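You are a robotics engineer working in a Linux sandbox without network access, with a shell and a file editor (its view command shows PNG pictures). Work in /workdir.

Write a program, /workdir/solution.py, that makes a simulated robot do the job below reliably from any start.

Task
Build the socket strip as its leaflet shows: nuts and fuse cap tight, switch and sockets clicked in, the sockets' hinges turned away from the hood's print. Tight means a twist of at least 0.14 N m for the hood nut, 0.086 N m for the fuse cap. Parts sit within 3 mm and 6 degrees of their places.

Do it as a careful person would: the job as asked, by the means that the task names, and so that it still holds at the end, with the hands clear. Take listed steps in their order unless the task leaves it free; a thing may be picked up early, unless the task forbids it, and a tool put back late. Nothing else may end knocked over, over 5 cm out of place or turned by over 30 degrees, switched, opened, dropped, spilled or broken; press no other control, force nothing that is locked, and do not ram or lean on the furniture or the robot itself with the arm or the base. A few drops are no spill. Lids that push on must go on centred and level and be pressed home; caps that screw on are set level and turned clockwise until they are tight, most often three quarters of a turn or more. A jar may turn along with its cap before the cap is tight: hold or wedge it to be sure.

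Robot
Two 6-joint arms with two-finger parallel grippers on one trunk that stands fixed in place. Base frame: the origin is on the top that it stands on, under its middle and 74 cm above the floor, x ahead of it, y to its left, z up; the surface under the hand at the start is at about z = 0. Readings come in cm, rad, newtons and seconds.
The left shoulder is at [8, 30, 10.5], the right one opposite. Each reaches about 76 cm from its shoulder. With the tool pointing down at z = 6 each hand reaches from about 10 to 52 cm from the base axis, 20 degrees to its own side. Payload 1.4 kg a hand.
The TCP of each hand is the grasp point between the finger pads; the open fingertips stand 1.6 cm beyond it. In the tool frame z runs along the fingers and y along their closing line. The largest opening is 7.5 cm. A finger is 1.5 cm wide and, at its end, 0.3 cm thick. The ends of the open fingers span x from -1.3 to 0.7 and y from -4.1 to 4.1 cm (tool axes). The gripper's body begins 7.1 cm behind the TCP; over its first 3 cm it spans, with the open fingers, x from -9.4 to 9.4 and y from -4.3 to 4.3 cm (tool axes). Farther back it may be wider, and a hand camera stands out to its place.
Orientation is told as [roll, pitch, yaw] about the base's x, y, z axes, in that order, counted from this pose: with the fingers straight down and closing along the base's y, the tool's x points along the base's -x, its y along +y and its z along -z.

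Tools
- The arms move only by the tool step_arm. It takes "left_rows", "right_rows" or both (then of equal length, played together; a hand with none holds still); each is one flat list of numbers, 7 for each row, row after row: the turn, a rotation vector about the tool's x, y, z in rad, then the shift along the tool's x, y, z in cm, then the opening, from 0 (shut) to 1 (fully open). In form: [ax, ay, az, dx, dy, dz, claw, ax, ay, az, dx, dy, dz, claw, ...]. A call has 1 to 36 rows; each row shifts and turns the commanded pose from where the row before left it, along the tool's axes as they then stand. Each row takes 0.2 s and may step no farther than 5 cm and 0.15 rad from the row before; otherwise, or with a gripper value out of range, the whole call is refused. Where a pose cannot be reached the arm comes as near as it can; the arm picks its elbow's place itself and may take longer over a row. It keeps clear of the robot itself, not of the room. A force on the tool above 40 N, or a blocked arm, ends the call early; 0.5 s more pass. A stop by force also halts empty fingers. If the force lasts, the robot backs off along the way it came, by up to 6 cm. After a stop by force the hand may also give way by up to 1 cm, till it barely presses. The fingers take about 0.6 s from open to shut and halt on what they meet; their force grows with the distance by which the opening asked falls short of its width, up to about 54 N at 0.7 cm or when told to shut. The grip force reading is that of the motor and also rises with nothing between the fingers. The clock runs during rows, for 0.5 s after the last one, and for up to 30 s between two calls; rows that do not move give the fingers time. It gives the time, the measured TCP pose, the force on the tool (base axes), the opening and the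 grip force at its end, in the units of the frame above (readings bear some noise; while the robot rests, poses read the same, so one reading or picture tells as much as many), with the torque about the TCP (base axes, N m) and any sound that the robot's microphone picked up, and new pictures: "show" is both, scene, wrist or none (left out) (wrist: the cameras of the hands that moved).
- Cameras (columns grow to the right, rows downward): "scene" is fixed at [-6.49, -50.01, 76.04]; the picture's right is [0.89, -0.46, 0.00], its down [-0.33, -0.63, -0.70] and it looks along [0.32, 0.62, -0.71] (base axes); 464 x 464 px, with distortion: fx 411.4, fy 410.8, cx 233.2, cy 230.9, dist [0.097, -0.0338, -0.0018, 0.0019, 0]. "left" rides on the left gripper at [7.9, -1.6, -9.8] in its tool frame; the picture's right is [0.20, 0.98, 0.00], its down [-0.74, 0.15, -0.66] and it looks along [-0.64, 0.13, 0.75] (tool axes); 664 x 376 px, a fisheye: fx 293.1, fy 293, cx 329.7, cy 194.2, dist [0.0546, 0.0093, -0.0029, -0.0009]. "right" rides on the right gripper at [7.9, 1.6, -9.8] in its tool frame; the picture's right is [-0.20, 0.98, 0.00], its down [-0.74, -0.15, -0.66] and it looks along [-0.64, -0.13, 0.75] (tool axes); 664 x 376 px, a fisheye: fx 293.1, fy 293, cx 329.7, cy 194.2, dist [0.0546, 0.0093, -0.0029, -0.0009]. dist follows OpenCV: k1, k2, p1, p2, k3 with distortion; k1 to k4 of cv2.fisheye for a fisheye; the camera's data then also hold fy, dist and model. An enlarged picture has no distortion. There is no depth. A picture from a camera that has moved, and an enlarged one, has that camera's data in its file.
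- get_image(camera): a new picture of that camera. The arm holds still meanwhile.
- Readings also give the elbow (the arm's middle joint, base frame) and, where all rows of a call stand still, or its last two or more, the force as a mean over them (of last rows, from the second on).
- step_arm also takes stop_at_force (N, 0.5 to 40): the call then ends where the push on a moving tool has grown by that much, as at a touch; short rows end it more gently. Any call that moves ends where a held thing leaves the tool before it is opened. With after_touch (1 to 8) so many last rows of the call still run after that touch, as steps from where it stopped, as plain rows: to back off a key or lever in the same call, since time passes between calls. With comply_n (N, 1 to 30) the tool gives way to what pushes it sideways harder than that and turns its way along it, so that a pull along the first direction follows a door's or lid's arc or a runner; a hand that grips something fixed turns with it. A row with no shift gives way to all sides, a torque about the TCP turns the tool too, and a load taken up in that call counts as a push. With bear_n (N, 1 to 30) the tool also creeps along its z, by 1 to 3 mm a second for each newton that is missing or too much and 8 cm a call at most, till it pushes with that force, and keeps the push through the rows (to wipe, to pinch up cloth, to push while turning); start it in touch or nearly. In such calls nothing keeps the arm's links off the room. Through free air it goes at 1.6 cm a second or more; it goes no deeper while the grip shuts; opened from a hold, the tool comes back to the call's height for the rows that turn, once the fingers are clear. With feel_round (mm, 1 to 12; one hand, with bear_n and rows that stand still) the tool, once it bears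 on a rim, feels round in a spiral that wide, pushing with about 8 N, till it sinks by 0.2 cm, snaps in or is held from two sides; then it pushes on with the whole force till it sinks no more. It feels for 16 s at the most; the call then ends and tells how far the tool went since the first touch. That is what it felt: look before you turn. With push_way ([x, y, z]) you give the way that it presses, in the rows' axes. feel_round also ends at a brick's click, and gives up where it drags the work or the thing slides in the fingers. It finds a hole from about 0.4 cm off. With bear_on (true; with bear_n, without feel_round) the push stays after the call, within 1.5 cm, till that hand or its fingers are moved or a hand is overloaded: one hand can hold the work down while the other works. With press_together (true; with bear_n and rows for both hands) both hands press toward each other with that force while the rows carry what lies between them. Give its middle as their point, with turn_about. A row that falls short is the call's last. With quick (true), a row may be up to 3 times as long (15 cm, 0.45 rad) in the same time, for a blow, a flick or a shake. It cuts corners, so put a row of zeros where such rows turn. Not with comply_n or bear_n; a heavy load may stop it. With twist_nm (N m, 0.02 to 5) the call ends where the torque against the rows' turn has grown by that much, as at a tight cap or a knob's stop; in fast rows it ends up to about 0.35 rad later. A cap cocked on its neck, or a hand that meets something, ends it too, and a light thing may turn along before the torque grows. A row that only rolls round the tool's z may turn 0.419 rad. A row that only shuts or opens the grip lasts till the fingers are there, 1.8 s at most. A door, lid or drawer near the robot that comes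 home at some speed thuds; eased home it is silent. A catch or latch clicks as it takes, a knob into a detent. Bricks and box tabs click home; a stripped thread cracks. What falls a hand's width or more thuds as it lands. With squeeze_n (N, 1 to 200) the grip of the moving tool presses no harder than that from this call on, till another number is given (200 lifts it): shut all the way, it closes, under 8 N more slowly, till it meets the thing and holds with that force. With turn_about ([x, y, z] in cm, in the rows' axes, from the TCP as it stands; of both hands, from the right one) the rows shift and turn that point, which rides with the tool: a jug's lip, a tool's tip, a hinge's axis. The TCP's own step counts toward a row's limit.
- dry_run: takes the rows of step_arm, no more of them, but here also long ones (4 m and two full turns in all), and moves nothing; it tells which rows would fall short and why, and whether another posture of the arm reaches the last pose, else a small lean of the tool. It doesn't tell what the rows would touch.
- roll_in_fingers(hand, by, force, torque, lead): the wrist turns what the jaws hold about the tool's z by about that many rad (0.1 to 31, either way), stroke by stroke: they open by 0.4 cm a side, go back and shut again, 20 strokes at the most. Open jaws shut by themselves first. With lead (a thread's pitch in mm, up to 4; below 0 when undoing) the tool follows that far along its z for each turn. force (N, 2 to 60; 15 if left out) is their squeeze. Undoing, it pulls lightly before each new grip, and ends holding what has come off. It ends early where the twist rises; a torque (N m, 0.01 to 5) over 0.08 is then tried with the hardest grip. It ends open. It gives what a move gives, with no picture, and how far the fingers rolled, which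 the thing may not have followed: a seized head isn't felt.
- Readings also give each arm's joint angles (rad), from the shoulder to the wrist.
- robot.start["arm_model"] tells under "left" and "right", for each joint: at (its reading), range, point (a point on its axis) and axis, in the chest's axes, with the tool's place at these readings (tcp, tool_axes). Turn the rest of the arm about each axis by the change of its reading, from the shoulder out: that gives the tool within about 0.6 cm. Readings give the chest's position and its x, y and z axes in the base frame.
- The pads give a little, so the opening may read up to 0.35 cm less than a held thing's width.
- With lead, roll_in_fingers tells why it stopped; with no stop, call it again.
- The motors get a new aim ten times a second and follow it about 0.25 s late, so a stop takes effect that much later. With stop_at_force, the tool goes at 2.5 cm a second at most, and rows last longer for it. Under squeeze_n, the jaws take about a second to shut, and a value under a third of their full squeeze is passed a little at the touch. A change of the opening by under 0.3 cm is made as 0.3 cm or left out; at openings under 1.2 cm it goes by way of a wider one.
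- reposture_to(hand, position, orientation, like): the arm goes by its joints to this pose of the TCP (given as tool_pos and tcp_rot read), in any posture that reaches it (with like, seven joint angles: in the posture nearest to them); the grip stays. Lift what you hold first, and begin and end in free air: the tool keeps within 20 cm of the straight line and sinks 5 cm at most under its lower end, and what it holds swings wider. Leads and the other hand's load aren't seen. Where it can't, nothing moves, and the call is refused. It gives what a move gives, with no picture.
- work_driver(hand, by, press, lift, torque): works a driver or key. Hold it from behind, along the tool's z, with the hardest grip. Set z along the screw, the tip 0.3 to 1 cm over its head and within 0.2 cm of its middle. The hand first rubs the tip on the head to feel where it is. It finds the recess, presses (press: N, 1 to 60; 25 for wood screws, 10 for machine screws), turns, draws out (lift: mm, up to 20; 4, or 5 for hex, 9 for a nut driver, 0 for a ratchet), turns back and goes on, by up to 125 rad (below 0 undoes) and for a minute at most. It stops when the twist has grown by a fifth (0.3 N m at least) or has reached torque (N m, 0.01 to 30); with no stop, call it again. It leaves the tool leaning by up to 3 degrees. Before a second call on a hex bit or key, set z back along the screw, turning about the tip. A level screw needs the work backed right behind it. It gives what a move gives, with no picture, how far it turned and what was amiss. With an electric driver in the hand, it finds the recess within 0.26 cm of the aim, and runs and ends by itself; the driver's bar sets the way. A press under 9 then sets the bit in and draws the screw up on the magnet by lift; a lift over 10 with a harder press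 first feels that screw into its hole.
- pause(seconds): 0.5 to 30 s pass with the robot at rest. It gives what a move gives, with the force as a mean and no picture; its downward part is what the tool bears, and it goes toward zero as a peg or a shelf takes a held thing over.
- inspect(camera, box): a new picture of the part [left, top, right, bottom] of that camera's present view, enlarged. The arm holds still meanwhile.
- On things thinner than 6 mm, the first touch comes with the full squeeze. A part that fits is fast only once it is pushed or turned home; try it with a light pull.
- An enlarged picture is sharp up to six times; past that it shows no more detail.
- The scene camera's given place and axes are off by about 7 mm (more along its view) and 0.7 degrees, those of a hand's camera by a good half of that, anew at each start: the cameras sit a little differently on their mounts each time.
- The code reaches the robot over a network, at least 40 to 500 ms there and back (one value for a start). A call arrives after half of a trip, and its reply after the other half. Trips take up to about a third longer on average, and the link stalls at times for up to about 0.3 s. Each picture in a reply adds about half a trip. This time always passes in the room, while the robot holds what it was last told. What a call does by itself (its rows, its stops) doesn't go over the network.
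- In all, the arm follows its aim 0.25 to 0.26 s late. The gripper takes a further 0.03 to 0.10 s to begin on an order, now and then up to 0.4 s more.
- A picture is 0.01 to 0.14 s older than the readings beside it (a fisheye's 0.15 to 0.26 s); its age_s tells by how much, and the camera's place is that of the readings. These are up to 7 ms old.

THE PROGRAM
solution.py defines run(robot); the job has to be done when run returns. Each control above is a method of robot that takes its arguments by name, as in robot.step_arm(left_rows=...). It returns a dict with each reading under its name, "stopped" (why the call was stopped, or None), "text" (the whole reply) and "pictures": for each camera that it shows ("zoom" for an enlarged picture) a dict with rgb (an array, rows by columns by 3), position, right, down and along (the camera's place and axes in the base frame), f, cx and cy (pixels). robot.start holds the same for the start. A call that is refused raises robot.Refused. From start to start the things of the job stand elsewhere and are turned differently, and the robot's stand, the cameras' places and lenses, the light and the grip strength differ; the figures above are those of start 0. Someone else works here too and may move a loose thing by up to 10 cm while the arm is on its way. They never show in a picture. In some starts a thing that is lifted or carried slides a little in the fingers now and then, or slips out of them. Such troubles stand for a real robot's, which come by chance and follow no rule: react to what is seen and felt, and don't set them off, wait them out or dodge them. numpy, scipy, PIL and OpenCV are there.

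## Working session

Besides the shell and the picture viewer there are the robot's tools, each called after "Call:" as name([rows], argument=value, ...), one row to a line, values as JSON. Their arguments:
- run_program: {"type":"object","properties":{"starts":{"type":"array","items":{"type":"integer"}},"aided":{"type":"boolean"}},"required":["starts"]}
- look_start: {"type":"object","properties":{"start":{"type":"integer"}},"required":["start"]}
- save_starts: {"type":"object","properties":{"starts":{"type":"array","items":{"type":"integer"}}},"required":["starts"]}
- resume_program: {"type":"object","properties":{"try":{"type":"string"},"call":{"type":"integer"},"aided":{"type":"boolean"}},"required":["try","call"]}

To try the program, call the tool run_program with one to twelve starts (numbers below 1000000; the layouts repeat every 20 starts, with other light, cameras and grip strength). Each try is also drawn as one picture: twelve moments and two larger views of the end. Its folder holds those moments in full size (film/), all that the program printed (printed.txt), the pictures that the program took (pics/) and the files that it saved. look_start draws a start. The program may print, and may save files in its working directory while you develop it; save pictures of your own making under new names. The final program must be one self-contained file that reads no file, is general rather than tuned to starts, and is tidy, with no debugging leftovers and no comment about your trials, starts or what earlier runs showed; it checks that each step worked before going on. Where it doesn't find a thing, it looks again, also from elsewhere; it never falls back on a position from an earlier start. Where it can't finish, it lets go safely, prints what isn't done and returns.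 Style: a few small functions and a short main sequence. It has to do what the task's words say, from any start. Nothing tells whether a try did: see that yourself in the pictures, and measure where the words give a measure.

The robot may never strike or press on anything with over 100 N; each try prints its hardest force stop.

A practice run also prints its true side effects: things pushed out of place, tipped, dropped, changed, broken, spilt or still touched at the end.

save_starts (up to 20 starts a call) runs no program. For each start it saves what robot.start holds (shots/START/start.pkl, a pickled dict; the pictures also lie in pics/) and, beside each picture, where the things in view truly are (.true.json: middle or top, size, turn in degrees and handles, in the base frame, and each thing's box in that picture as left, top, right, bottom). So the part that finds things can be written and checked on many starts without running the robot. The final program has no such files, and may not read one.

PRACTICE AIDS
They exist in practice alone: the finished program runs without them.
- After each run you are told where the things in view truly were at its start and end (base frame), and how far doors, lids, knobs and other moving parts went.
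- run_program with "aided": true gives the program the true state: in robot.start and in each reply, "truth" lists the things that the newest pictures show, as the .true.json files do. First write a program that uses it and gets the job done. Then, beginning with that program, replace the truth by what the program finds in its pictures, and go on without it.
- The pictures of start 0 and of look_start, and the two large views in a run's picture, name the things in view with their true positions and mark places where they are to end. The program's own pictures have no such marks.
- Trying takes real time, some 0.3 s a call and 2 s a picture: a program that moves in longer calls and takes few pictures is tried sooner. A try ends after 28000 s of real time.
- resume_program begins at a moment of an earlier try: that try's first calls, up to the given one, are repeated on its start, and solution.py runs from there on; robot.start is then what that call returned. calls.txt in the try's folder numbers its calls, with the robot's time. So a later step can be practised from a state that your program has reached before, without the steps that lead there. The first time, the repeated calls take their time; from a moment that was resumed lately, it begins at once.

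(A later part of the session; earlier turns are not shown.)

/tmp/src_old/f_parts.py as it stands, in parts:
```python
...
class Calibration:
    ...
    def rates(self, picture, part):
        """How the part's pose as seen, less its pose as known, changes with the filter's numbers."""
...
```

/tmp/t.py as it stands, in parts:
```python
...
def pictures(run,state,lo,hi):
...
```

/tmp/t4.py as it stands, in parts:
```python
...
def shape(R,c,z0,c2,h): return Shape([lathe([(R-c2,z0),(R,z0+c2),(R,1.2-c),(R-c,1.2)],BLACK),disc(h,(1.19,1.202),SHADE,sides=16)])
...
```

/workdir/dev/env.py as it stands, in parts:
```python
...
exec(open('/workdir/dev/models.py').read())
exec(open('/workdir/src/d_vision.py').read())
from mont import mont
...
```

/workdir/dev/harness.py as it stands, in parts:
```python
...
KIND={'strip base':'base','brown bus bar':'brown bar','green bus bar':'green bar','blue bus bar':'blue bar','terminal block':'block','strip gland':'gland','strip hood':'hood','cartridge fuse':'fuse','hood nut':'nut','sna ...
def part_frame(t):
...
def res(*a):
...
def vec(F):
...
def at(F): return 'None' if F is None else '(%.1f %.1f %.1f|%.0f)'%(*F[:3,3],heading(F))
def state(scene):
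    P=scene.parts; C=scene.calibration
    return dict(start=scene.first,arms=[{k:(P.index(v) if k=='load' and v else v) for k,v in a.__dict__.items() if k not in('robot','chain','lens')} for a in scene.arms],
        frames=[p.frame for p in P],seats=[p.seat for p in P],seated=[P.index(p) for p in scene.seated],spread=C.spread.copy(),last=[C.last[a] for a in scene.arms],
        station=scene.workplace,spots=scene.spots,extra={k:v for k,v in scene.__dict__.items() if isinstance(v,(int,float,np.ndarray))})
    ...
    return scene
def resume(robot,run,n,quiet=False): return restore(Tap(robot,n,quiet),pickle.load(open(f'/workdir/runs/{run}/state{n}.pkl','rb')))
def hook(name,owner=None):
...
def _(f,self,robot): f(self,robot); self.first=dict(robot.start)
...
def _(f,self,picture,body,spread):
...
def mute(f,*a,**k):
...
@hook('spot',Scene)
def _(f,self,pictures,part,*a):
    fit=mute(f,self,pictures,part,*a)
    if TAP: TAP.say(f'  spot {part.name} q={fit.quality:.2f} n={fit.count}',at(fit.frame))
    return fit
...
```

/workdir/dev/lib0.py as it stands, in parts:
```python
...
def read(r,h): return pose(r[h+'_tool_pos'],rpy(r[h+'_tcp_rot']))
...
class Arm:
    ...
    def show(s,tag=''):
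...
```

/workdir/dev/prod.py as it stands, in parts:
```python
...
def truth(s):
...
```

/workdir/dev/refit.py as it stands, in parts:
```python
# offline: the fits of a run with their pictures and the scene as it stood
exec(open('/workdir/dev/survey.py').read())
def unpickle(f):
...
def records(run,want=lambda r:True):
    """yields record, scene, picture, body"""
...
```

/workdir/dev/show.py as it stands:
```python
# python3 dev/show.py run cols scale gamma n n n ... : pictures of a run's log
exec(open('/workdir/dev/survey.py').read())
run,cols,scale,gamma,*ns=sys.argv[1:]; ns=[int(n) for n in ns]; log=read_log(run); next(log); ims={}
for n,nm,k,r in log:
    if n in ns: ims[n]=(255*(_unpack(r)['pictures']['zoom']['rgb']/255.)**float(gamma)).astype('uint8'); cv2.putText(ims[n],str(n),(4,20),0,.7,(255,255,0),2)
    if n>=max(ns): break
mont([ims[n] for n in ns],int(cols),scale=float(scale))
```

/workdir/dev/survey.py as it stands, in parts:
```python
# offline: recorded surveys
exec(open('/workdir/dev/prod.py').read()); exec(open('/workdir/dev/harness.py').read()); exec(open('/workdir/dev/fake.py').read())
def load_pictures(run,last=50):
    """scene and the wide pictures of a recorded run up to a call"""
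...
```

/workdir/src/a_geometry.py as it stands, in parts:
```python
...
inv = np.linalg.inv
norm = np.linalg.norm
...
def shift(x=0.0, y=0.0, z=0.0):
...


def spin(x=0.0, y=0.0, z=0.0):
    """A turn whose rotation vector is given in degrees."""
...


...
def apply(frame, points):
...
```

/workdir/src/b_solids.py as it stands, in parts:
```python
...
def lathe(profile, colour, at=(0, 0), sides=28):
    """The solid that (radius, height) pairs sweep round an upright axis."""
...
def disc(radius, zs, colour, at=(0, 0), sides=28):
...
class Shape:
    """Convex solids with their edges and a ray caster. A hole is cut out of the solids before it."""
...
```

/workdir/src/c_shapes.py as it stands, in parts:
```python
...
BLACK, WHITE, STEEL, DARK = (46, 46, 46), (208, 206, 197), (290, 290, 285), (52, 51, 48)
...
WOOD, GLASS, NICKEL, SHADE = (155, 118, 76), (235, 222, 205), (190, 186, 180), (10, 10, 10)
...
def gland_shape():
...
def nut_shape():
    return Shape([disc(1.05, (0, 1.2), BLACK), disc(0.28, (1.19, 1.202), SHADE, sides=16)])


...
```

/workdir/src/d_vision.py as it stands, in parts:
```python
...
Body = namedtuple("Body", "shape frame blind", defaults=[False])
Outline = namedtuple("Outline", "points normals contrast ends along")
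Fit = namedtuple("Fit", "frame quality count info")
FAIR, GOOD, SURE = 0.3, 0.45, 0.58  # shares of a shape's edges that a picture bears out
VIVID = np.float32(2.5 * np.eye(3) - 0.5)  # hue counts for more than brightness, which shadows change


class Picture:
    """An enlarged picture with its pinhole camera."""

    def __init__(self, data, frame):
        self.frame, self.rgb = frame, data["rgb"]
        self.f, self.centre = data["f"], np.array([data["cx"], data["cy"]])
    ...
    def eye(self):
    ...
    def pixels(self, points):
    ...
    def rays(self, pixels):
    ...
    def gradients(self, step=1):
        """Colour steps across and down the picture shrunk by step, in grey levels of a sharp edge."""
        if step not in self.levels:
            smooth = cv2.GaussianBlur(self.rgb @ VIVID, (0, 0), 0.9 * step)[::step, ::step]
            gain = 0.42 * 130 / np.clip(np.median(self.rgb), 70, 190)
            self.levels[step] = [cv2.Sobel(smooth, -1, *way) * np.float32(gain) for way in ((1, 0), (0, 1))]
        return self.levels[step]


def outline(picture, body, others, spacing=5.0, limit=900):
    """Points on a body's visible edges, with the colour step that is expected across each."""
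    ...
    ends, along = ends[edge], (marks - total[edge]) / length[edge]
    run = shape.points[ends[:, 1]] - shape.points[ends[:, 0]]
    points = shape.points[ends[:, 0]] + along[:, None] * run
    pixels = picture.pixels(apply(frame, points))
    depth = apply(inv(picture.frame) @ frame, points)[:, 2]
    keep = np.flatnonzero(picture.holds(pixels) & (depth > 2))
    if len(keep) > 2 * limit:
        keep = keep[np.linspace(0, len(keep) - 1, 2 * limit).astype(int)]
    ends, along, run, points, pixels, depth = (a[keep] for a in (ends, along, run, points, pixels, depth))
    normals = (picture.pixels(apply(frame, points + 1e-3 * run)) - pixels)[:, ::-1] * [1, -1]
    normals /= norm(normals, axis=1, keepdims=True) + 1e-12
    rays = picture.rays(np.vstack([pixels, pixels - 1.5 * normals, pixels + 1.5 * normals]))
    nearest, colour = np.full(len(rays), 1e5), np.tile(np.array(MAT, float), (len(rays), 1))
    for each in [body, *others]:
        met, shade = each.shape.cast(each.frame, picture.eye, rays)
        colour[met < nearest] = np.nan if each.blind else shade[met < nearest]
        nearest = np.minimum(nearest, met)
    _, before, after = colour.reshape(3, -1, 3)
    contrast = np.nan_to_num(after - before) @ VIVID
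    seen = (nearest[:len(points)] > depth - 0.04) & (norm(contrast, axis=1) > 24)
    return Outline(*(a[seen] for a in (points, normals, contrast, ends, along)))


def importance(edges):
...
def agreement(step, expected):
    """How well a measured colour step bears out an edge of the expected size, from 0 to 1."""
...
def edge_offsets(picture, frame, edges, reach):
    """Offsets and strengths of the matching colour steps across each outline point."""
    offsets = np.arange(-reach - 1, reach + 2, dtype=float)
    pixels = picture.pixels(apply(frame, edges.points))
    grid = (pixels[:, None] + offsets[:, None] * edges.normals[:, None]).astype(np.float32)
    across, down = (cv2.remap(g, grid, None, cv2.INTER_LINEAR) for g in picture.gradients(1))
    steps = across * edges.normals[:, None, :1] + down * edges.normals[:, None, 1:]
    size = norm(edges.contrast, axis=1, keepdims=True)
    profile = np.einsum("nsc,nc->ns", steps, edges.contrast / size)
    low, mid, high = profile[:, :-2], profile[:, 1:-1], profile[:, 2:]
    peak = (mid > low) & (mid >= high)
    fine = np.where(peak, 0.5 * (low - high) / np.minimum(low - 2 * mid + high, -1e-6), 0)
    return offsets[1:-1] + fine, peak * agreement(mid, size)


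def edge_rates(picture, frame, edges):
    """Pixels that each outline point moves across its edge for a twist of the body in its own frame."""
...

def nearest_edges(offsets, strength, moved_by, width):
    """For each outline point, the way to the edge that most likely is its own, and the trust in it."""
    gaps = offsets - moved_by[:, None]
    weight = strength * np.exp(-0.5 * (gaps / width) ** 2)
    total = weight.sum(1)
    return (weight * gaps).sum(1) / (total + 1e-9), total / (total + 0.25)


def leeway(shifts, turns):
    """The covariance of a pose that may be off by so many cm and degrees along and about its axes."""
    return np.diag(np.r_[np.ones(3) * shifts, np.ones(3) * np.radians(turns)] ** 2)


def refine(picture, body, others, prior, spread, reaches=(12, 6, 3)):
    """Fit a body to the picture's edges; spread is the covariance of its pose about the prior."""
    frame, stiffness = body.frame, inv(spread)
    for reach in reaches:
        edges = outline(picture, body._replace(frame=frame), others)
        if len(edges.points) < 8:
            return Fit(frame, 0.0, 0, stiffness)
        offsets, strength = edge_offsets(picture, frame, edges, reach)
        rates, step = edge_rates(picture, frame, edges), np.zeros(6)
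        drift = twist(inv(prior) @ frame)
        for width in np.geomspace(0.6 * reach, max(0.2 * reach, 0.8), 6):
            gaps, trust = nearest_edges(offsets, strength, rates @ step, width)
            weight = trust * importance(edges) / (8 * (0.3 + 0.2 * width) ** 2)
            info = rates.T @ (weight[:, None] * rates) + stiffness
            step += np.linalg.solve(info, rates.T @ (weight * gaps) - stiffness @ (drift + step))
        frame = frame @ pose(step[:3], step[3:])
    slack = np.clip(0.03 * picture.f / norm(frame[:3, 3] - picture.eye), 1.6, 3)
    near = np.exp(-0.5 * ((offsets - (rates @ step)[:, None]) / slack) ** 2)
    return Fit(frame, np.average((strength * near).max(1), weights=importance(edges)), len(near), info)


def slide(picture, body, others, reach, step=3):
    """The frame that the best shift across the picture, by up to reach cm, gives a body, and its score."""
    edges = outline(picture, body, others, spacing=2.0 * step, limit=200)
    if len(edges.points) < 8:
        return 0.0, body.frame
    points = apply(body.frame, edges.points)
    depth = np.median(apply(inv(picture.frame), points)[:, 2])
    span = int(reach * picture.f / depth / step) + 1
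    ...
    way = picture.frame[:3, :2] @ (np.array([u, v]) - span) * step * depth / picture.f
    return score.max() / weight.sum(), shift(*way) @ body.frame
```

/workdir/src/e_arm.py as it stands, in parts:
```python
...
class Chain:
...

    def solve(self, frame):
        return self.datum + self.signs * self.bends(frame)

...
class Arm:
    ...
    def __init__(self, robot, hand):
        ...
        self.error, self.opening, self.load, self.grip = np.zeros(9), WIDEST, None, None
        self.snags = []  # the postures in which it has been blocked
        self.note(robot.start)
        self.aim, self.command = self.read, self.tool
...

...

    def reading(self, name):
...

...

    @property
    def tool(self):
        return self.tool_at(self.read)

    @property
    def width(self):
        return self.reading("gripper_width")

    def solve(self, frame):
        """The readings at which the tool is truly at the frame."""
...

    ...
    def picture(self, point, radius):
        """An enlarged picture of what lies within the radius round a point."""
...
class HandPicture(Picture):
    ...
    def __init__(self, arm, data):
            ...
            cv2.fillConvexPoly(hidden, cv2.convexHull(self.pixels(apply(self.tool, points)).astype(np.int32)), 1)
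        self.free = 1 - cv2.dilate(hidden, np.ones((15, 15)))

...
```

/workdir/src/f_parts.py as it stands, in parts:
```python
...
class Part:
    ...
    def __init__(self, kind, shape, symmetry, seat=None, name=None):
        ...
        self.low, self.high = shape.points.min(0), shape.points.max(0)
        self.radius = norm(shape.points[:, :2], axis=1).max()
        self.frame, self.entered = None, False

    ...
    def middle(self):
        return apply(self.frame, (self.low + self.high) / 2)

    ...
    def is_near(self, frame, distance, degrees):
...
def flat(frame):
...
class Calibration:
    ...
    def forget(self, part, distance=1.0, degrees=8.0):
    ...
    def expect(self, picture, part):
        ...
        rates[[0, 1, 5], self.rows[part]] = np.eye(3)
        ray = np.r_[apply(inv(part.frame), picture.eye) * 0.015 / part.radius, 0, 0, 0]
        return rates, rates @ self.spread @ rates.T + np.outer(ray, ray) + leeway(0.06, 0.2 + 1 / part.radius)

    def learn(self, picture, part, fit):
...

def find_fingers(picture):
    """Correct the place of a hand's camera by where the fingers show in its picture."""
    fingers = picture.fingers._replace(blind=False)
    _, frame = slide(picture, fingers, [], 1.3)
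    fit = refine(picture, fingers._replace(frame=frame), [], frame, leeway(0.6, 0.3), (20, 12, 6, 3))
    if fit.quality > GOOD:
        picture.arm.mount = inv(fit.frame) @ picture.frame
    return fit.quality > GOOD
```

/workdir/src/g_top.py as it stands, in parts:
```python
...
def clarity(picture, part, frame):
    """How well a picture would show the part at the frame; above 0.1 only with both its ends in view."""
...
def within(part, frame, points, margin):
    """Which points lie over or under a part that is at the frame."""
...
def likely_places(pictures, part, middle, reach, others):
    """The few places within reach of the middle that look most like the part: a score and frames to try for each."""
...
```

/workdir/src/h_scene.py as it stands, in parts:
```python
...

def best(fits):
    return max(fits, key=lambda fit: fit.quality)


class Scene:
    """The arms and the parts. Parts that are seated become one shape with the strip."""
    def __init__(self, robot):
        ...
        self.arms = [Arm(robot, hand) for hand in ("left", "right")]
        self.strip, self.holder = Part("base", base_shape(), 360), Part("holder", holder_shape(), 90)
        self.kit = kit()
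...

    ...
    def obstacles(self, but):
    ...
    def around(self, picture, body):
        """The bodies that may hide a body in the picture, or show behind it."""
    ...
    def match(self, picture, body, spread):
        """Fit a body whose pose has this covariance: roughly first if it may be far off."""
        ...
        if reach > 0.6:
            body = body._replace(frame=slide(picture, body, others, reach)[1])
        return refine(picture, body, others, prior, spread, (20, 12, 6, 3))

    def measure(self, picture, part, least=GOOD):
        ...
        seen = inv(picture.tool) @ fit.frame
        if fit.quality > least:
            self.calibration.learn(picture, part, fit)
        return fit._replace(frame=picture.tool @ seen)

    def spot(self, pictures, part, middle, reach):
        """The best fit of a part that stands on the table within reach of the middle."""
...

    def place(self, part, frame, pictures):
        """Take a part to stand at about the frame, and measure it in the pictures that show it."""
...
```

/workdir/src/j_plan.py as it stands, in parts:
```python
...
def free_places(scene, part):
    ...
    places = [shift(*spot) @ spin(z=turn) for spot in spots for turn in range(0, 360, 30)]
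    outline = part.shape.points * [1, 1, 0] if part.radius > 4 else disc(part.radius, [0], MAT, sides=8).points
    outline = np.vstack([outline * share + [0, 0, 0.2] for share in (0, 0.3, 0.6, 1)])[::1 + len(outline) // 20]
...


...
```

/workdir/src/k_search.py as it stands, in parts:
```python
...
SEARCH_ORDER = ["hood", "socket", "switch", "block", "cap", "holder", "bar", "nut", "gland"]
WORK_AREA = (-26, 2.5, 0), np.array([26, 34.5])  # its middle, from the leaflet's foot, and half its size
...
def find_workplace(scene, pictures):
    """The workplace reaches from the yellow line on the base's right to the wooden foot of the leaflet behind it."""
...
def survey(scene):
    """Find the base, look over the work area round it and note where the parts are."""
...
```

```bash
cd /workdir; export OMP_NUM_THREADS=1
python3 - <<'E'
s=open('src/d_vision.py').read()
s=s.replace('''VIVID = np.float32(2.5 * np.eye(3) - 0.5)  # hue counts for more than brightness, which shadows change
''','''VIVID = np.float32(2.5 * np.eye(3) - 0.5)  # hue counts for more than brightness, which shadows change
KNEE = 25


def vivid(colours):
    """Colours on a scale on which edges keep most of their size in shadow."""
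    return ((125 + KNEE) * np.log(np.float32(colours) + KNEE)) @ VIVID
''')
s=s.replace('''            smooth = cv2.GaussianBlur(self.rgb @ VIVID, (0, 0), 0.9 * step)[::step, ::step]
            gain = 0.42 * 130 / np.clip(np.median(self.rgb), 70, 190)
            self.levels[step] = [cv2.Sobel(smooth, -1, *way) * np.float32(gain) for way in ((1, 0), (0, 1))]
        return self.levels[step]
''','''            gain = np.float32(130 / np.clip(np.median(self.rgb), 70, 190))
            smooth = cv2.GaussianBlur(vivid(gain * self.rgb), (0, 0), 0.9 * step)[::step, ::step]
            self.levels[step] = [cv2.Sobel(smooth, -1, *way, scale=0.42) for way in ((1, 0), (0, 1))]
        return self.levels[step]

    def steps(self, edges, pixels):
        """The colour step of the expected kind across each outline point, for each of a row of pixels."""
        across, down = (cv2.remap(g, np.float32(pixels), None, cv2.INTER_LINEAR) for g in self.gradients())
        steps = across * edges.normals[:, None, :1] + down * edges.normals[:, None, 1:]
        return np.einsum("nsc,nc->ns", steps, edges.contrast / norm(edges.contrast, axis=1, keepdims=True))
''')
s=s.replace('''    _, before, after = colour.reshape(3, -1, 3)
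    contrast = np.nan_to_num(after - before) @ VIVID
''','''    _, before, after = vivid(colour).reshape(3, -1, 3)
    contrast = np.nan_to_num(after - before)
''')
s=s.replace('''    grid = (pixels[:, None] + offsets[:, None] * edges.normals[:, None]).astype(np.float32)
    across, down = (cv2.remap(g, grid, None, cv2.INTER_LINEAR) for g in picture.gradients(1))
    steps = across * edges.normals[:, None, :1] + down * edges.normals[:, None, 1:]
    size = norm(edges.contrast, axis=1, keepdims=True)
    profile = np.einsum("nsc,nc->ns", steps, edges.contrast / size)
''','''    profile = picture.steps(edges, pixels[:, None] + offsets[:, None] * edges.normals[:, None])
''').replace("peak * agreement(mid, size)","peak * agreement(mid, norm(edges.contrast, axis=1, keepdims=True))")
s=s.replace('''def nearest_edges(''','''def bearings(edges, rates):
    """How much each outline point tells of the body's place along its x and along its y."""
    return importance(edges) * (rates[:, :2].T / norm(rates[:, :3], axis=1)) ** 2


def nearest_edges(''')
s=s.replace('''    return Fit(frame, np.average((strength * near).max(1), weights=importance(edges)), len(near), info)
''','''    weights = bearings(edges, rates)
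    global LASTQ; LASTQ = np.r_[np.average((strength * near).max(1), weights=importance(edges)), weights @ (strength * near).max(1) / (weights.sum(1) + 0.5)]
    return Fit(frame, min(weights @ (strength * near).max(1) / (weights.sum(1) + 0.5)), len(near), info)


def scan(picture, body, others, reach):
    """The frame that the best shift along its length, by up to reach cm, gives a body."""
    edges, offsets = outline(picture, body, others), np.linspace(-reach, reach, int(80 * reach) + 1)
    if len(edges.points) < 8:
        return body.frame
    steps = picture.steps(edges, picture.pixels(apply(body.frame, edges.points[:, None] + np.outer(offsets, [1, 0, 0]))))
    weights = bearings(edges, edge_rates(picture, body.frame, edges))[0]
    return body.frame @ shift(offsets[np.argmax(weights @ agreement(steps, norm(edges.contrast, axis=1, keepdims=True)))])
''')
s=s.replace('Outline = namedtuple("Outline", "points normals contrast ends along")','Outline = namedtuple("Outline", "points normals contrast")')
s=s.replace('''    ends, along, run, points, pixels, depth = (a[keep] for a in (ends, along, run, points, pixels, depth))
''','''    run, points, pixels, depth = (a[keep] for a in (run, points, pixels, depth))
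''').replace("(points, normals, contrast, ends, along)","(points, normals, contrast)")
open('src/d_vision.py','w').write(s)
s=open('src/c_shapes.py').read()
s=s.replace('''    return Shape([disc(1.05, (0, 1.2), BLACK), disc(0.28, (1.19, 1.202), SHADE, sides=16)])''','''    head = lathe([(0.98, 0.23), (1.085, 0.34), (1.085, 1.14), (1.025, 1.2)], BLACK)
    return Shape([head, disc(0.5, (0, 0.23), BLACK, sides=12), disc(0.275, (1.19, 1.202), SHADE, sides=16)])''')
open('src/c_shapes.py','w').write(s)
s=open('src/h_scene.py').read()
s=s.replace('''        return refine(picture, body, others, prior, spread, (20, 12, 6, 3))
''','''        fit = refine(picture, body, others, prior, spread, (20, 12, 6, 3))
        if np.ptp(body.shape.points[:, 0]) > 10:
            frame = scan(picture, body._replace(frame=fit.frame), others, 6)
            way = shift((inv(fit.frame) @ frame)[0, 3])
            if abs(way[0, 3]) > 0.1:
                fit = best([fit, refine(picture, body._replace(frame=frame), others, prior @ way, spread)])
        return fit
''')
open('src/h_scene.py','w').write(s)
E
cat > /tmp/t6.py <<'E'
exec(open('/workdir/dev/refit.py').read())
import collections
KNEE=float(sys.argv[1]); D=collections.defaultdict(list); rng=np.random.default_rng(0)
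_ref=refine
def refine(*a,**k):
    f=_ref(*a,**k); Q[id(f.frame)]=LASTQ if f.count else np.zeros(3); KEEP.append(f); return f
Q={}; KEEP=[]
for run in ('124','125','132','139'):
    cnt=collections.Counter()
    for r,scene,pic,body in records('036_start'+run,lambda r:r['why']!='confirm/measure'):
        kind=r['name'].split()[-1]; key=(kind,r['why'].split('/')[0][:9]); cnt[key]+=1
        if cnt[key]>5 and not(run=='125' and kind=='base' and cnt[key]<16): continue
        fit=scene.match(pic,body,r['spread']); false=run=='139' and kind=='gland'
        D[(*key,'F' if false else 'T')].append(Q[id(fit.frame)])
        d=inv(r['frame'])@fit.frame
        if norm(d[:3,3])>.3 and not false: print(run,r['n'],key,'old %.2f new %.2f'%(r['q'],fit.quality),vec(d))
        if kind in('base','strip','hood') or key==('bar','reach_for'):
            f=fit.frame@shift(rng.choice([-1,1])*rng.uniform(.8,3)); g=refine(pic,body._replace(frame=f),scene.around(pic,body),f,r['spread'],(20,12,6,3))
            if norm((g.frame-fit.frame)[:3,3])>.4: D[(*key,'F')].append(Q[id(g.frame)])
        if key[1] in('reach_for','look_at_s') and cnt[key]<3:
            for sh,nm in((gland_shape(),'gland'),(nut_shape(),'nut')):
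                ray=pic.rays(rng.uniform(150,450,(1,2)))[0]; f=shift(*pic.eye-ray*pic.eye[2]/ray[2])@spin(z=rng.uniform(0,360))
                if kind in('gland','nut'): continue
                g=scene.match(pic,Body(sh,f),leeway([.5,.5,.2],[1,1,10]))
                if g.count>30: D[nm,'random','F'].append(Q[id(g.frame)])
for k in sorted(D):
    q=np.array(D[k]); m=q[:,1:].min(1); pc=[0,15,50] if k[2]=='T' else [50,85,100]
    print(*k,len(q),'all',np.percentile(q[:,0],pc).round(2),'min',np.percentile(m,pc).round(2))
E
(python3 /tmp/t6.py 25 > /tmp/k25.txt 2>&1 &) ; python3 /tmp/t6.py 3000 > /tmp/k3000.txt 2>&1; sleep 8; cat /tmp/k25.txt; echo; grep -v old /tmp/k3000.txt | cut -d' ' -f5- | paste -d'|' <(grep -v old /tmp/k3000.txt | cut -d' ' -f1-3) -
```

```text
124 279 ('nut', 'look_at_l') old 0.48 new 0.70 (-32 -24 +45|+0.2 -1.1 +0.0)
124 402 ('nut', 'sight') old 0.54 new 0.69 (-25 -18 +33|+1.0 -2.0 +0.1)
125 82 ('base', 'look_at_s') old 0.62 new 0.57 (+91 +2 -4|-0.3 -0.4 -0.2)
125 86 ('base', 'look_at_s') old 0.58 new 0.50 (+92 +0 +0|-0.2 -0.2 -0.1)
125 86 ('bar', 'best') old 0.53 new 0.68 (+45 -17 +34|-5.2 -0.8 -0.2)
125 91 ('base', 'look_at_s') old 0.64 new 0.53 (+92 +1 -0|-0.3 -0.2 -0.1)
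125 91 ('bar', 'best') old 0.45 new 0.62 (+43 -20 +44|-6.6 -2.2 -0.1)
125 96 ('base', 'look_at_s') old 0.63 new 0.60 (+93 -0 +1|-0.3 -0.1 -0.0)
125 96 ('bar', 'best') old 0.57 new 0.56 (+41 +7 -23|-0.6 +0.5 +0.2)
125 101 ('base', 'look_at_s') old 0.60 new 0.64 (+96 +1 -2|-0.1 -0.3 -0.2)
125 101 ('bar', 'best') old 0.56 new 0.56 (+44 +2 -8|-0.3 -0.3 -0.1)
125 106 ('base', 'look_at_s') old 0.66 new 0.62 (+92 -0 +1|-0.2 +0.0 +0.0)
125 106 ('bar', 'best') old 0.51 new 0.63 (+74 +1 -1|+0.1 -1.0 -0.3)
125 111 ('base', 'look_at_s') old 0.65 new 0.60 (+92 -0 +0|-0.1 -0.1 -0.1)
125 122 ('bar', 'reach_for') old 0.66 new 0.71 (+40 +3 -24|-0.4 +0.8 +0.1)
132 72 ('bar', 'best') old 0.58 new 0.66 (+32 -1 -7|-1.0 -5.1 -1.2)
132 77 ('bar', 'best') old 0.56 new 0.69 (+72 +1 -8|+0.1 -0.1 -0.2)
132 82 ('bar', 'best') old 0.57 new 0.68 (+38 +2 -22|-1.3 -1.1 -0.5)
132 228 ('nut', 'reach_for') old 0.34 new 0.51 (-123 -14 +59|+0.3 -2.1 +2.4)
132 240 ('nut', 'reach_for') old 0.39 new 0.43 (-132 -9 +64|+0.5 -1.5 +1.7)
132 246 ('nut', 'reach_for') old 0.35 new 0.57 (-115 -15 +55|+0.6 -2.4 +1.2)
132 252 ('nut', 'reach_for') old 0.37 new 0.58 (-115 -13 +57|-0.3 -2.6 +1.9)
132 258 ('nut', 'reach_for') old 0.39 new 0.56 (-120 -13 +62|+0.3 -2.2 -1.8)
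bar best T 20 all [0.67 0.68 0.72] min [0.56 0.61 0.68]
bar look_at_l T 15 all [0.63 0.64 0.69] min [0.42 0.51 0.63]
bar reach_for F 17 all [0.56 0.67 0.71] min [0.1  0.13 0.36]
bar reach_for T 17 all [0.55 0.56 0.72] min [0.45 0.49 0.61]
bar sight T 14 all [0.6  0.66 0.69] min [0.47 0.56 0.64]
base look_at_s F 30 all [0.6  0.65 0.7 ] min [0.09 0.19 0.28]
base look_at_s T 30 all [0.61 0.66 0.73] min [0.4  0.49 0.59]
block best T 6 all [0.71 0.71 0.73] min [0.66 0.67 0.68]
block look_at_l T 4 all [0.65 0.67 0.7 ] min [0.6  0.61 0.64]
block reach_for T 4 all [0.66 0.68 0.73] min [0.61 0.62 0.67]
block sight T 7 all [0.69 0.69 0.7 ] min [0.65 0.66 0.68]
gland best T 6 all [0.57 0.57 0.75] min [0.42 0.45 0.69]
gland look_at_l F 2 all [0.23 0.25 0.26] min [0.14 0.2  0.22]
gland look_at_l T 4 all [0.48 0.58 0.72] min [0.43 0.54 0.69]
gland random F 19 all [0.11 0.24 0.42] min [0.05 0.08 0.31]
gland reach_for F 5 all [0.27 0.34 0.36] min [0.06 0.07 0.07]
gland reach_for T 4 all [0.65 0.66 0.69] min [0.57 0.57 0.62]
gland sight T 6 all [0.63 0.63 0.81] min [0.55 0.57 0.76]
hood look_at_l F 1 all [0.34 0.34 0.34] min [0.12 0.12 0.12]
hood look_at_l T 3 all [0.59 0.59 0.59] min [0.57 0.58 0.6 ]
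hood reach_for F 2 all [0.56 0.64 0.67] min [0.08 0.09 0.1 ]
hood reach_for T 3 all [0.79 0.8  0.83] min [0.62 0.64 0.69]
hood sight F 6 all [0.37 0.42 0.43] min [0.03 0.04 0.05]
hood sight T 6 all [0.65 0.68 0.72] min [0.66 0.66 0.72]
nut look_at_l T 1 all [0.75 0.75 0.75] min [0.7 0.7 0.7]
nut random F 21 all [0.1  0.14 0.31] min [0.07 0.13 0.24]
nut reach_for T 7 all [0.55 0.56 0.6 ] min [0.43 0.51 0.57]
nut sight T 1 all [0.71 0.71 0.71] min [0.69 0.69 0.69]
strip look_at_s F 2 all [0.33 0.36 0.37] min [0.1  0.14 0.15]
strip look_at_s T 3 all [0.54 0.54 0.57] min [0.49 0.49 0.5 ]

bar best T|all [0.59 0.63 0.67] min [0.42 0.6  0.63]
bar look_at_l T|all [0.55 0.59 0.67] min [0.41 0.45 0.57]
bar reach_for F|all [0.53 0.62 0.69] min [0.08 0.1  0.4 ]
bar reach_for T|all [0.51 0.55 0.7 ] min [0.43 0.49 0.56]
bar sight T|all [0.57 0.63 0.7 ] min [0.4  0.56 0.65]
base look_at_s F|all [0.6  0.65 0.69] min [0.08 0.14 0.23]
base look_at_s T|all [0.62 0.68 0.75] min [0.39 0.51 0.63]
block best T|all [0.78 0.78 0.78] min [0.65 0.66 0.78]
block look_at_l T|all [0.63 0.63 0.67] min [0.58 0.6  0.63]
block reach_for T|all [0.73 0.73 0.74] min [0.66 0.67 0.7 ]
block sight T|all [0.67 0.72 0.73] min [0.63 0.66 0.72]
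gland best T|all [0.55 0.56 0.76] min [0.43 0.45 0.73]
gland look_at_l F|all [0.26 0.31 0.32] min [0.16 0.23 0.26]
gland look_at_l T|all [0.55 0.68 0.84] min [0.54 0.65 0.79]
gland random F|all [0.11 0.23 0.43] min [0.04 0.13 0.19]
gland reach_for F|all [0.24 0.3  0.31] min [0.06 0.09 0.13]
gland reach_for T|all [0.59 0.61 0.67] min [0.49 0.54 0.62]
gland sight T|all [0.72 0.74 0.8 ] min [0.65 0.67 0.74]
hood look_at_l F|all [0.31 0.31 0.31] min [0.05 0.05 0.05]
hood look_at_l T|all [0.6  0.61 0.62] min [0.58 0.59 0.62]
hood reach_for F|all [0.57 0.65 0.68] min [0.06 0.06 0.06]
hood reach_for T|all [0.89 0.9  0.93] min [0.83 0.83 0.83]
hood sight F|all [0.33 0.38 0.39] min [0.02 0.04 0.05]
hood sight T|all [0.62 0.64 0.71] min [0.61 0.62 0.71]
nut look_at_l T|all [0.71 0.71 0.71] min [0.65 0.65 0.65]
nut random F|all [0.12 0.16 0.4 ] min [0.06 0.13 0.32]
nut reach_for T|all [0.44 0.46 0.5 ] min [0.42 0.42 0.46]
nut sight T|all [0.75 0.75 0.75] min [0.71 0.71 0.71]
strip look_at_s F|all [0.36 0.39 0.41] min [0.11 0.15 0.17]
strip look_at_s T|all [0.51 0.53 0.57] min [0.45 0.45 0.46]
```

```bash
cd /workdir; export OMP_NUM_THREADS=1; python3 - <<'E'
def sub(f,*pairs):
    s=open(f).read()
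    for a,b in zip(pairs[::2],pairs[1::2]):
        assert a in s,(f,a); s=s.replace(a,b)
    open(f,'w').write(s)
open('dev/sub.py','w').write('''def sub(f,*pairs):
    f='/workdir/'+f; s=open(f).read()
    for a,b in zip(pairs[::2],pairs[1::2]):
        assert s.count(a)==1,(f,s.count(a),a); s=s.replace(a,b)
    open(f,'w').write(s)
def cut(f,start,end,new):
    """replace from the text start up to (not including) the text end (None: to the end)"""
    f='/workdir/'+f; s=open(f).read(); assert s.count(start)==1,(f,s.count(start),start); i=s.index(start); j=len(s) if end is None else s.index(end,i+1)
    open(f,'w').write(s[:i]+new+s[j:])
''')
E
python3 - <<'E'
exec(open('/workdir/dev/sub.py').read())
sub('src/d_vision.py','KNEE = 25\n','','return ((125 + KNEE) * np.log(np.float32(colours) + KNEE)) @ VIVID','return 185 * np.log(np.float32(colours) + 60) @ VIVID',
'''    global LASTQ; LASTQ = np.r_[np.average((strength * near).max(1), weights=importance(edges)), weights @ (strength * near).max(1) / (weights.sum(1) + 0.5)]
''','',
'''FAIR, GOOD, SURE = 0.3, 0.45, 0.58  # shares of a shape's edges that a picture bears out''','''FAIR, GOOD, SURE = 0.25, 0.38, 0.5  # shares of a shape's edges, lengthwise and across, that a picture bears out''',
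'''def leeway(shifts, turns):''','''def best(fits):
    return max(fits, key=lambda fit: fit.quality)


def leeway(shifts, turns):''')
sub('src/h_scene.py','''def best(fits):
    return max(fits, key=lambda fit: fit.quality)


''','',
'''        self.strip, self.holder =''','''        self.arms[0].partner, self.arms[1].partner = self.arms[::-1]
        self.strip, self.holder =''',
'''        if fit.quality > least:
            self.calibration.learn''','''        if fit.quality > least:
            if not part.is_near(fit.frame, 0.9, 8):
                self.calibration.forget(part, 3, 10)
            self.calibration.learn''')
cut('src/h_scene.py','    def spot(self','    def place(self','''    def spot(self, pictures, part, middle, reach, closely=False):
        """The best fit of a part that stands within reach of the middle; closely, in a new picture of each likely place."""
        found, others = [(0, Fit(None, 0, 0, None))], self.obstacles(but=part)
        for score, frames in likely_places(pictures, part, middle[:2], reach, others)[:3 if closely else 8]:
            if score + SURE < max(merit for merit, _ in found) - 0.2:
                break
            picture = max(pictures, key=lambda picture: clarity(picture, part, frames[0]))
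            if closely:
                picture = picture.arm.picture(apply(frames[0], part.centre), part.radius + 2.5)
            doubt = np.degrees(self.calibration.doubt(picture.arm))
            spread = leeway([0.5, 0.5, 0.12 + 0.3 * doubt], [1 + doubt, 1 + doubt, 3 if part.is_long else 10])
            fit = best(self.match(picture, Body(part.shape, frame), spread) for frame in frames)
            if fit.count > 12 and not any(within(other, other.frame, apply(fit.frame, part.centre), 0) for other in others):
                found.append((score + fit.quality, fit))
        return max(found, key=lambda pair: pair[0])[1]

''')
sub('src/f_parts.py','''        self.radius = norm(shape.points[:, :2], axis=1).max()
''','''        self.centre, self.radius = (self.low + self.high) / 2, norm(shape.points[:, :2], axis=1).max()
        self.is_long = self.radius > 4
''','return apply(self.frame, (self.low + self.high) / 2)','return apply(self.frame, self.centre)',
'''        ray = np.r_[apply(inv(part.frame), picture.eye) * 0.015 / part.radius, 0, 0, 0]
        return rates, rates @ self.spread @ rates.T + np.outer(ray, ray) + leeway(0.06, 0.2 + 1 / part.radius)
''','''        length, width, _ = part.high - part.low
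        ray = np.r_[apply(inv(part.frame), picture.eye) * 0.05 / width, 0, 0, 0]
        flaws = np.outer(ray, ray) + leeway(0.06, 0.2 + 3 / np.array([width, length, length]))
        return rates, rates @ self.spread @ rates.T + flaws
''')
cut('src/f_parts.py','def find_fingers',None,'''def find_fingers(picture):
    """Correct the place of a hand's camera by where the fingers show in its picture."""
    fits = []
    for depth in np.linspace(-1.5, 1.5, 7):
        fingers = Body(picture.fingers.shape, shift(*depth * picture.frame[:3, 2]) @ picture.tool)
        frame = slide(picture, fingers, [], 1.3)
        fits.append(refine(picture, fingers._replace(frame=frame), [], frame, leeway(0.6, 0.3), (20, 12, 6, 3)))
    if best(fits).quality > GOOD:
        picture.arm.mount = inv(best(fits).frame) @ picture.frame
    return best(fits).quality > GOOD
''')
sub('src/d_vision.py','''by up to reach cm, gives a body, and its score."""''','''by up to reach cm, gives a body."""''','        return 0.0, body.frame\n','        return body.frame\n','return score.max() / weight.sum(), shift(*way) @ body.frame','return shift(*way) @ body.frame')
sub('src/h_scene.py','slide(picture, body, others, reach)[1]','slide(picture, body, others, reach)')
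sub('src/e_arm.py','''        self.snags = []  # the postures in which it has been blocked
''','''        self.partner, self.snags = None, []  # snags are the postures in which it has been blocked
''','''    def solve(self, frame):
        """The readings''','''    @property
    def links(self):
        """Points along the middle of the arm, from its foot to its wrist."""
        foot, wrist = self.chain.foot, apply(self.tool, self.chain.wrist)
        joints = [foot + [0, 0, 3], foot + [0, 0, 10], self.reading("elbow"), wrist]
        return np.vstack([np.linspace(a, b, 9) for a, b in zip(joints, joints[1:])])

    def solve(self, frame):
        """The readings''',
'''        self.free = 1 - cv2.dilate''','''        hand = apply(arm.partner.tool, [(0, 0, -3), (-5, 0, -9), (6, 0, -9)])
        for point in [*arm.links, *arm.partner.links, *hand, *np.outer(range(0, 40, 3), (0, 0, 1))]:
            depth = apply(inv(self.frame), point)[2]
            if depth > 10:
                cv2.circle(hidden, self.pixels(point).astype(int).tolist(), int(4.5 * self.f / depth), 1, -1)
        self.free = 1 - cv2.dilate''')
sub('src/g_top.py','if part.radius > 4 else','if part.is_long else')
sub('src/j_plan.py','if part.radius > 4 else','if part.is_long else')
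sub('dev/harness.py',"if k not in('robot','chain','lens')","if k not in('robot','chain','lens','partner')","""def _(f,self,pictures,part,*a):
    fit=mute(f,self,pictures,part,*a)""","""def _(f,self,pictures,part,*a,**k):
    fit=mute(f,self,pictures,part,*a,**k)""")
E
cat > dev/test_survey.py <<'E'
exec(open('/workdir/dev/survey.py').read())
RUNS=[(f'013_start{n}',99) for n in(0,2,5,7,9,12,17,19)]+[(f'035_start{n}',0) for n in(101,104,105,109,112,119)]+[(f'036_start{n}',0) for n in(124,125,129,132,139)]
if sys.argv[1:]: RUNS=[(r.split('/')[-1],0) for a in sys.argv[1:] for r in sorted(glob.glob('/workdir/runs/'+a))]
def one(a):
    run,last=a; n=int(run.split('start')[1]); t0=time.process_time()
    if not last: last=min(int(l[1:].split()[0]) for l in open(f'/workdir/runs/{run}/res.txt') if 'place hood' in l)
    scene,pics=load_pictures(run,last); T=truth(n); want={}
    for t in T:
        if t['name'] in KIND: want.setdefault(KIND[t['name']].replace('fuse','holder'),[]).append(flat(part_frame(t)))
    fit=scene.spot(pics,scene.strip,want['base'][0][:3,3]+[2,3,0],18); out=[run[:3]+'/%d base %.2f'%(n,fit.quality)]
    scene.place(scene.strip,fit.frame,pics); find_workplace(scene,pics)
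    for part in [p for kind in SEARCH_ORDER for p in scene.parts if p.kind==kind]:
        args=(pics,part,apply(scene.workplace,WORK_AREA[0])[:2],WORK_AREA[1]); fit=scene.spot(*args)
        def right(F,yaw=True):
            part.frame=F; ok=any(norm(apply(F,part.centre)[:2]-apply(W,part.centre)[:2])<2.2 and (not yaw or part.is_near(W,9,20)) for W in want.get(part.name,[])); part.frame=None; return ok
        ok=fit.frame is not None and right(fit.frame)
        if not ok or fit.quality<SURE:
            rank=[i for i,(s,F) in enumerate(likely_places(*args,scene.obstacles(part))) if right(F[0],False)]
            out.append('%s %s%.2f%s%s'%(part.name,'' if ok else 'WRONG ' if part.name in want else '?',fit.quality,'' if ok else at(fit.frame),rank))
        if fit.quality>GOOD: scene.place(part,fit.frame,pics)
    find_workplace(scene,pics)
    return ', '.join(out)+' | wp '+at(scene.workplace)+' cpu%.0f'%(time.process_time()-t0)
from multiprocessing import Pool
for l in Pool(2).imap(one,RUNS): print(l,flush=True)
E
python3 dev/build.py; timeout 560 python3 dev/test_survey.py
```

```text
unused: ['_', 'run'] lines 1852 longest 130
013/0 base 0.82, gland 0.45[0] | wp (54.2 11.5 0.0|0) cpu9
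013/2 base 0.72, green bar 0.49[0] | wp (54.7 11.2 0.0|0) cpu9
013/5 base 0.78, switch WRONG 0.84(26.3 -11.9 0.0|-101)[0], blue bar 0.46[0] | wp (54.3 11.4 0.0|0) cpu9
013/7 base 0.81, socket WRONG 0.71(53.0 -17.7 -0.2|-112)[0, 1] | wp (54.5 11.4 0.0|0) cpu9
013/9 base 0.74, nut WRONG 0.42(46.2 60.0 0.1|-1)[1, 2], gland WRONG 0.23(23.3 43.9 -0.3|48)[1] | wp (54.4 31.5 0.0|0) cpu10
013/12 base 0.80, nut WRONG 0.29(10.4 46.4 -0.1|-4)[1] | wp (54.6 31.6 0.0|0) cpu8
013/17 base 0.72, switch WRONG 0.63(25.2 32.3 -0.4|53)[0], nut WRONG 0.64(18.9 14.2 0.1|-0)[2] | wp (54.6 21.4 0.0|0) cpu8
013/19 base 0.80, switch WRONG 0.71(41.6 25.5 -0.3|-81)[0], nut 0.45[0], gland 0.36[1] | wp (49.3 6.7 0.0|0) cpu9
035/101 base 0.81, switch WRONG 0.87(30.5 -9.2 -0.0|-169)[0] | wp (54.6 11.6 0.0|0) cpu8
035/104 base 0.82, switch WRONG 0.54(50.6 24.9 -0.1|-62)[1] | wp (54.8 21.4 0.0|0) cpu9
035/105 base 0.76, switch WRONG 0.87(26.3 -12.0 0.0|-102)[0] | wp (54.6 11.6 0.0|0) cpu8
035/109 base 0.77 | wp (54.0 31.4 0.0|0) cpu8
035/112 base 0.83, nut WRONG 0.32(9.3 45.6 -0.4|-2)[], nut WRONG 0.32(9.3 45.6 -0.4|-2)[] | wp (54.6 31.5 0.0|0) cpu8
035/119 base 0.78 | wp (49.6 6.4 0.0|0) cpu8
036/124 base 0.74 | wp (54.8 21.6 0.0|0) cpu8
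036/125 base 0.77, nut 0.40[1], gland 0.30[0] | wp (54.2 11.6 0.0|0) cpu8
036/129 base 0.84, nut WRONG 0.34(45.8 59.4 0.0|-0)[1] | wp (54.2 31.3 0.0|0) cpu9
036/132 base 0.73, switch WRONG 0.66(12.1 5.9 0.3|89)[0], nut WRONG 0.47(9.3 44.6 0.4|-1)[1], gland WRONG 0.27(15.8 20.4 0.1|-159)[1] | wp (54.8 31.5 0.0|0) cpu11
036/139 base 0.78, nut 0.49[0, 2], nut WRONG 0.29(45.6 4.4 0.2|2)[1], gland 0.31[0] | wp (49.4 6.6 0.0|0) cpu10
```

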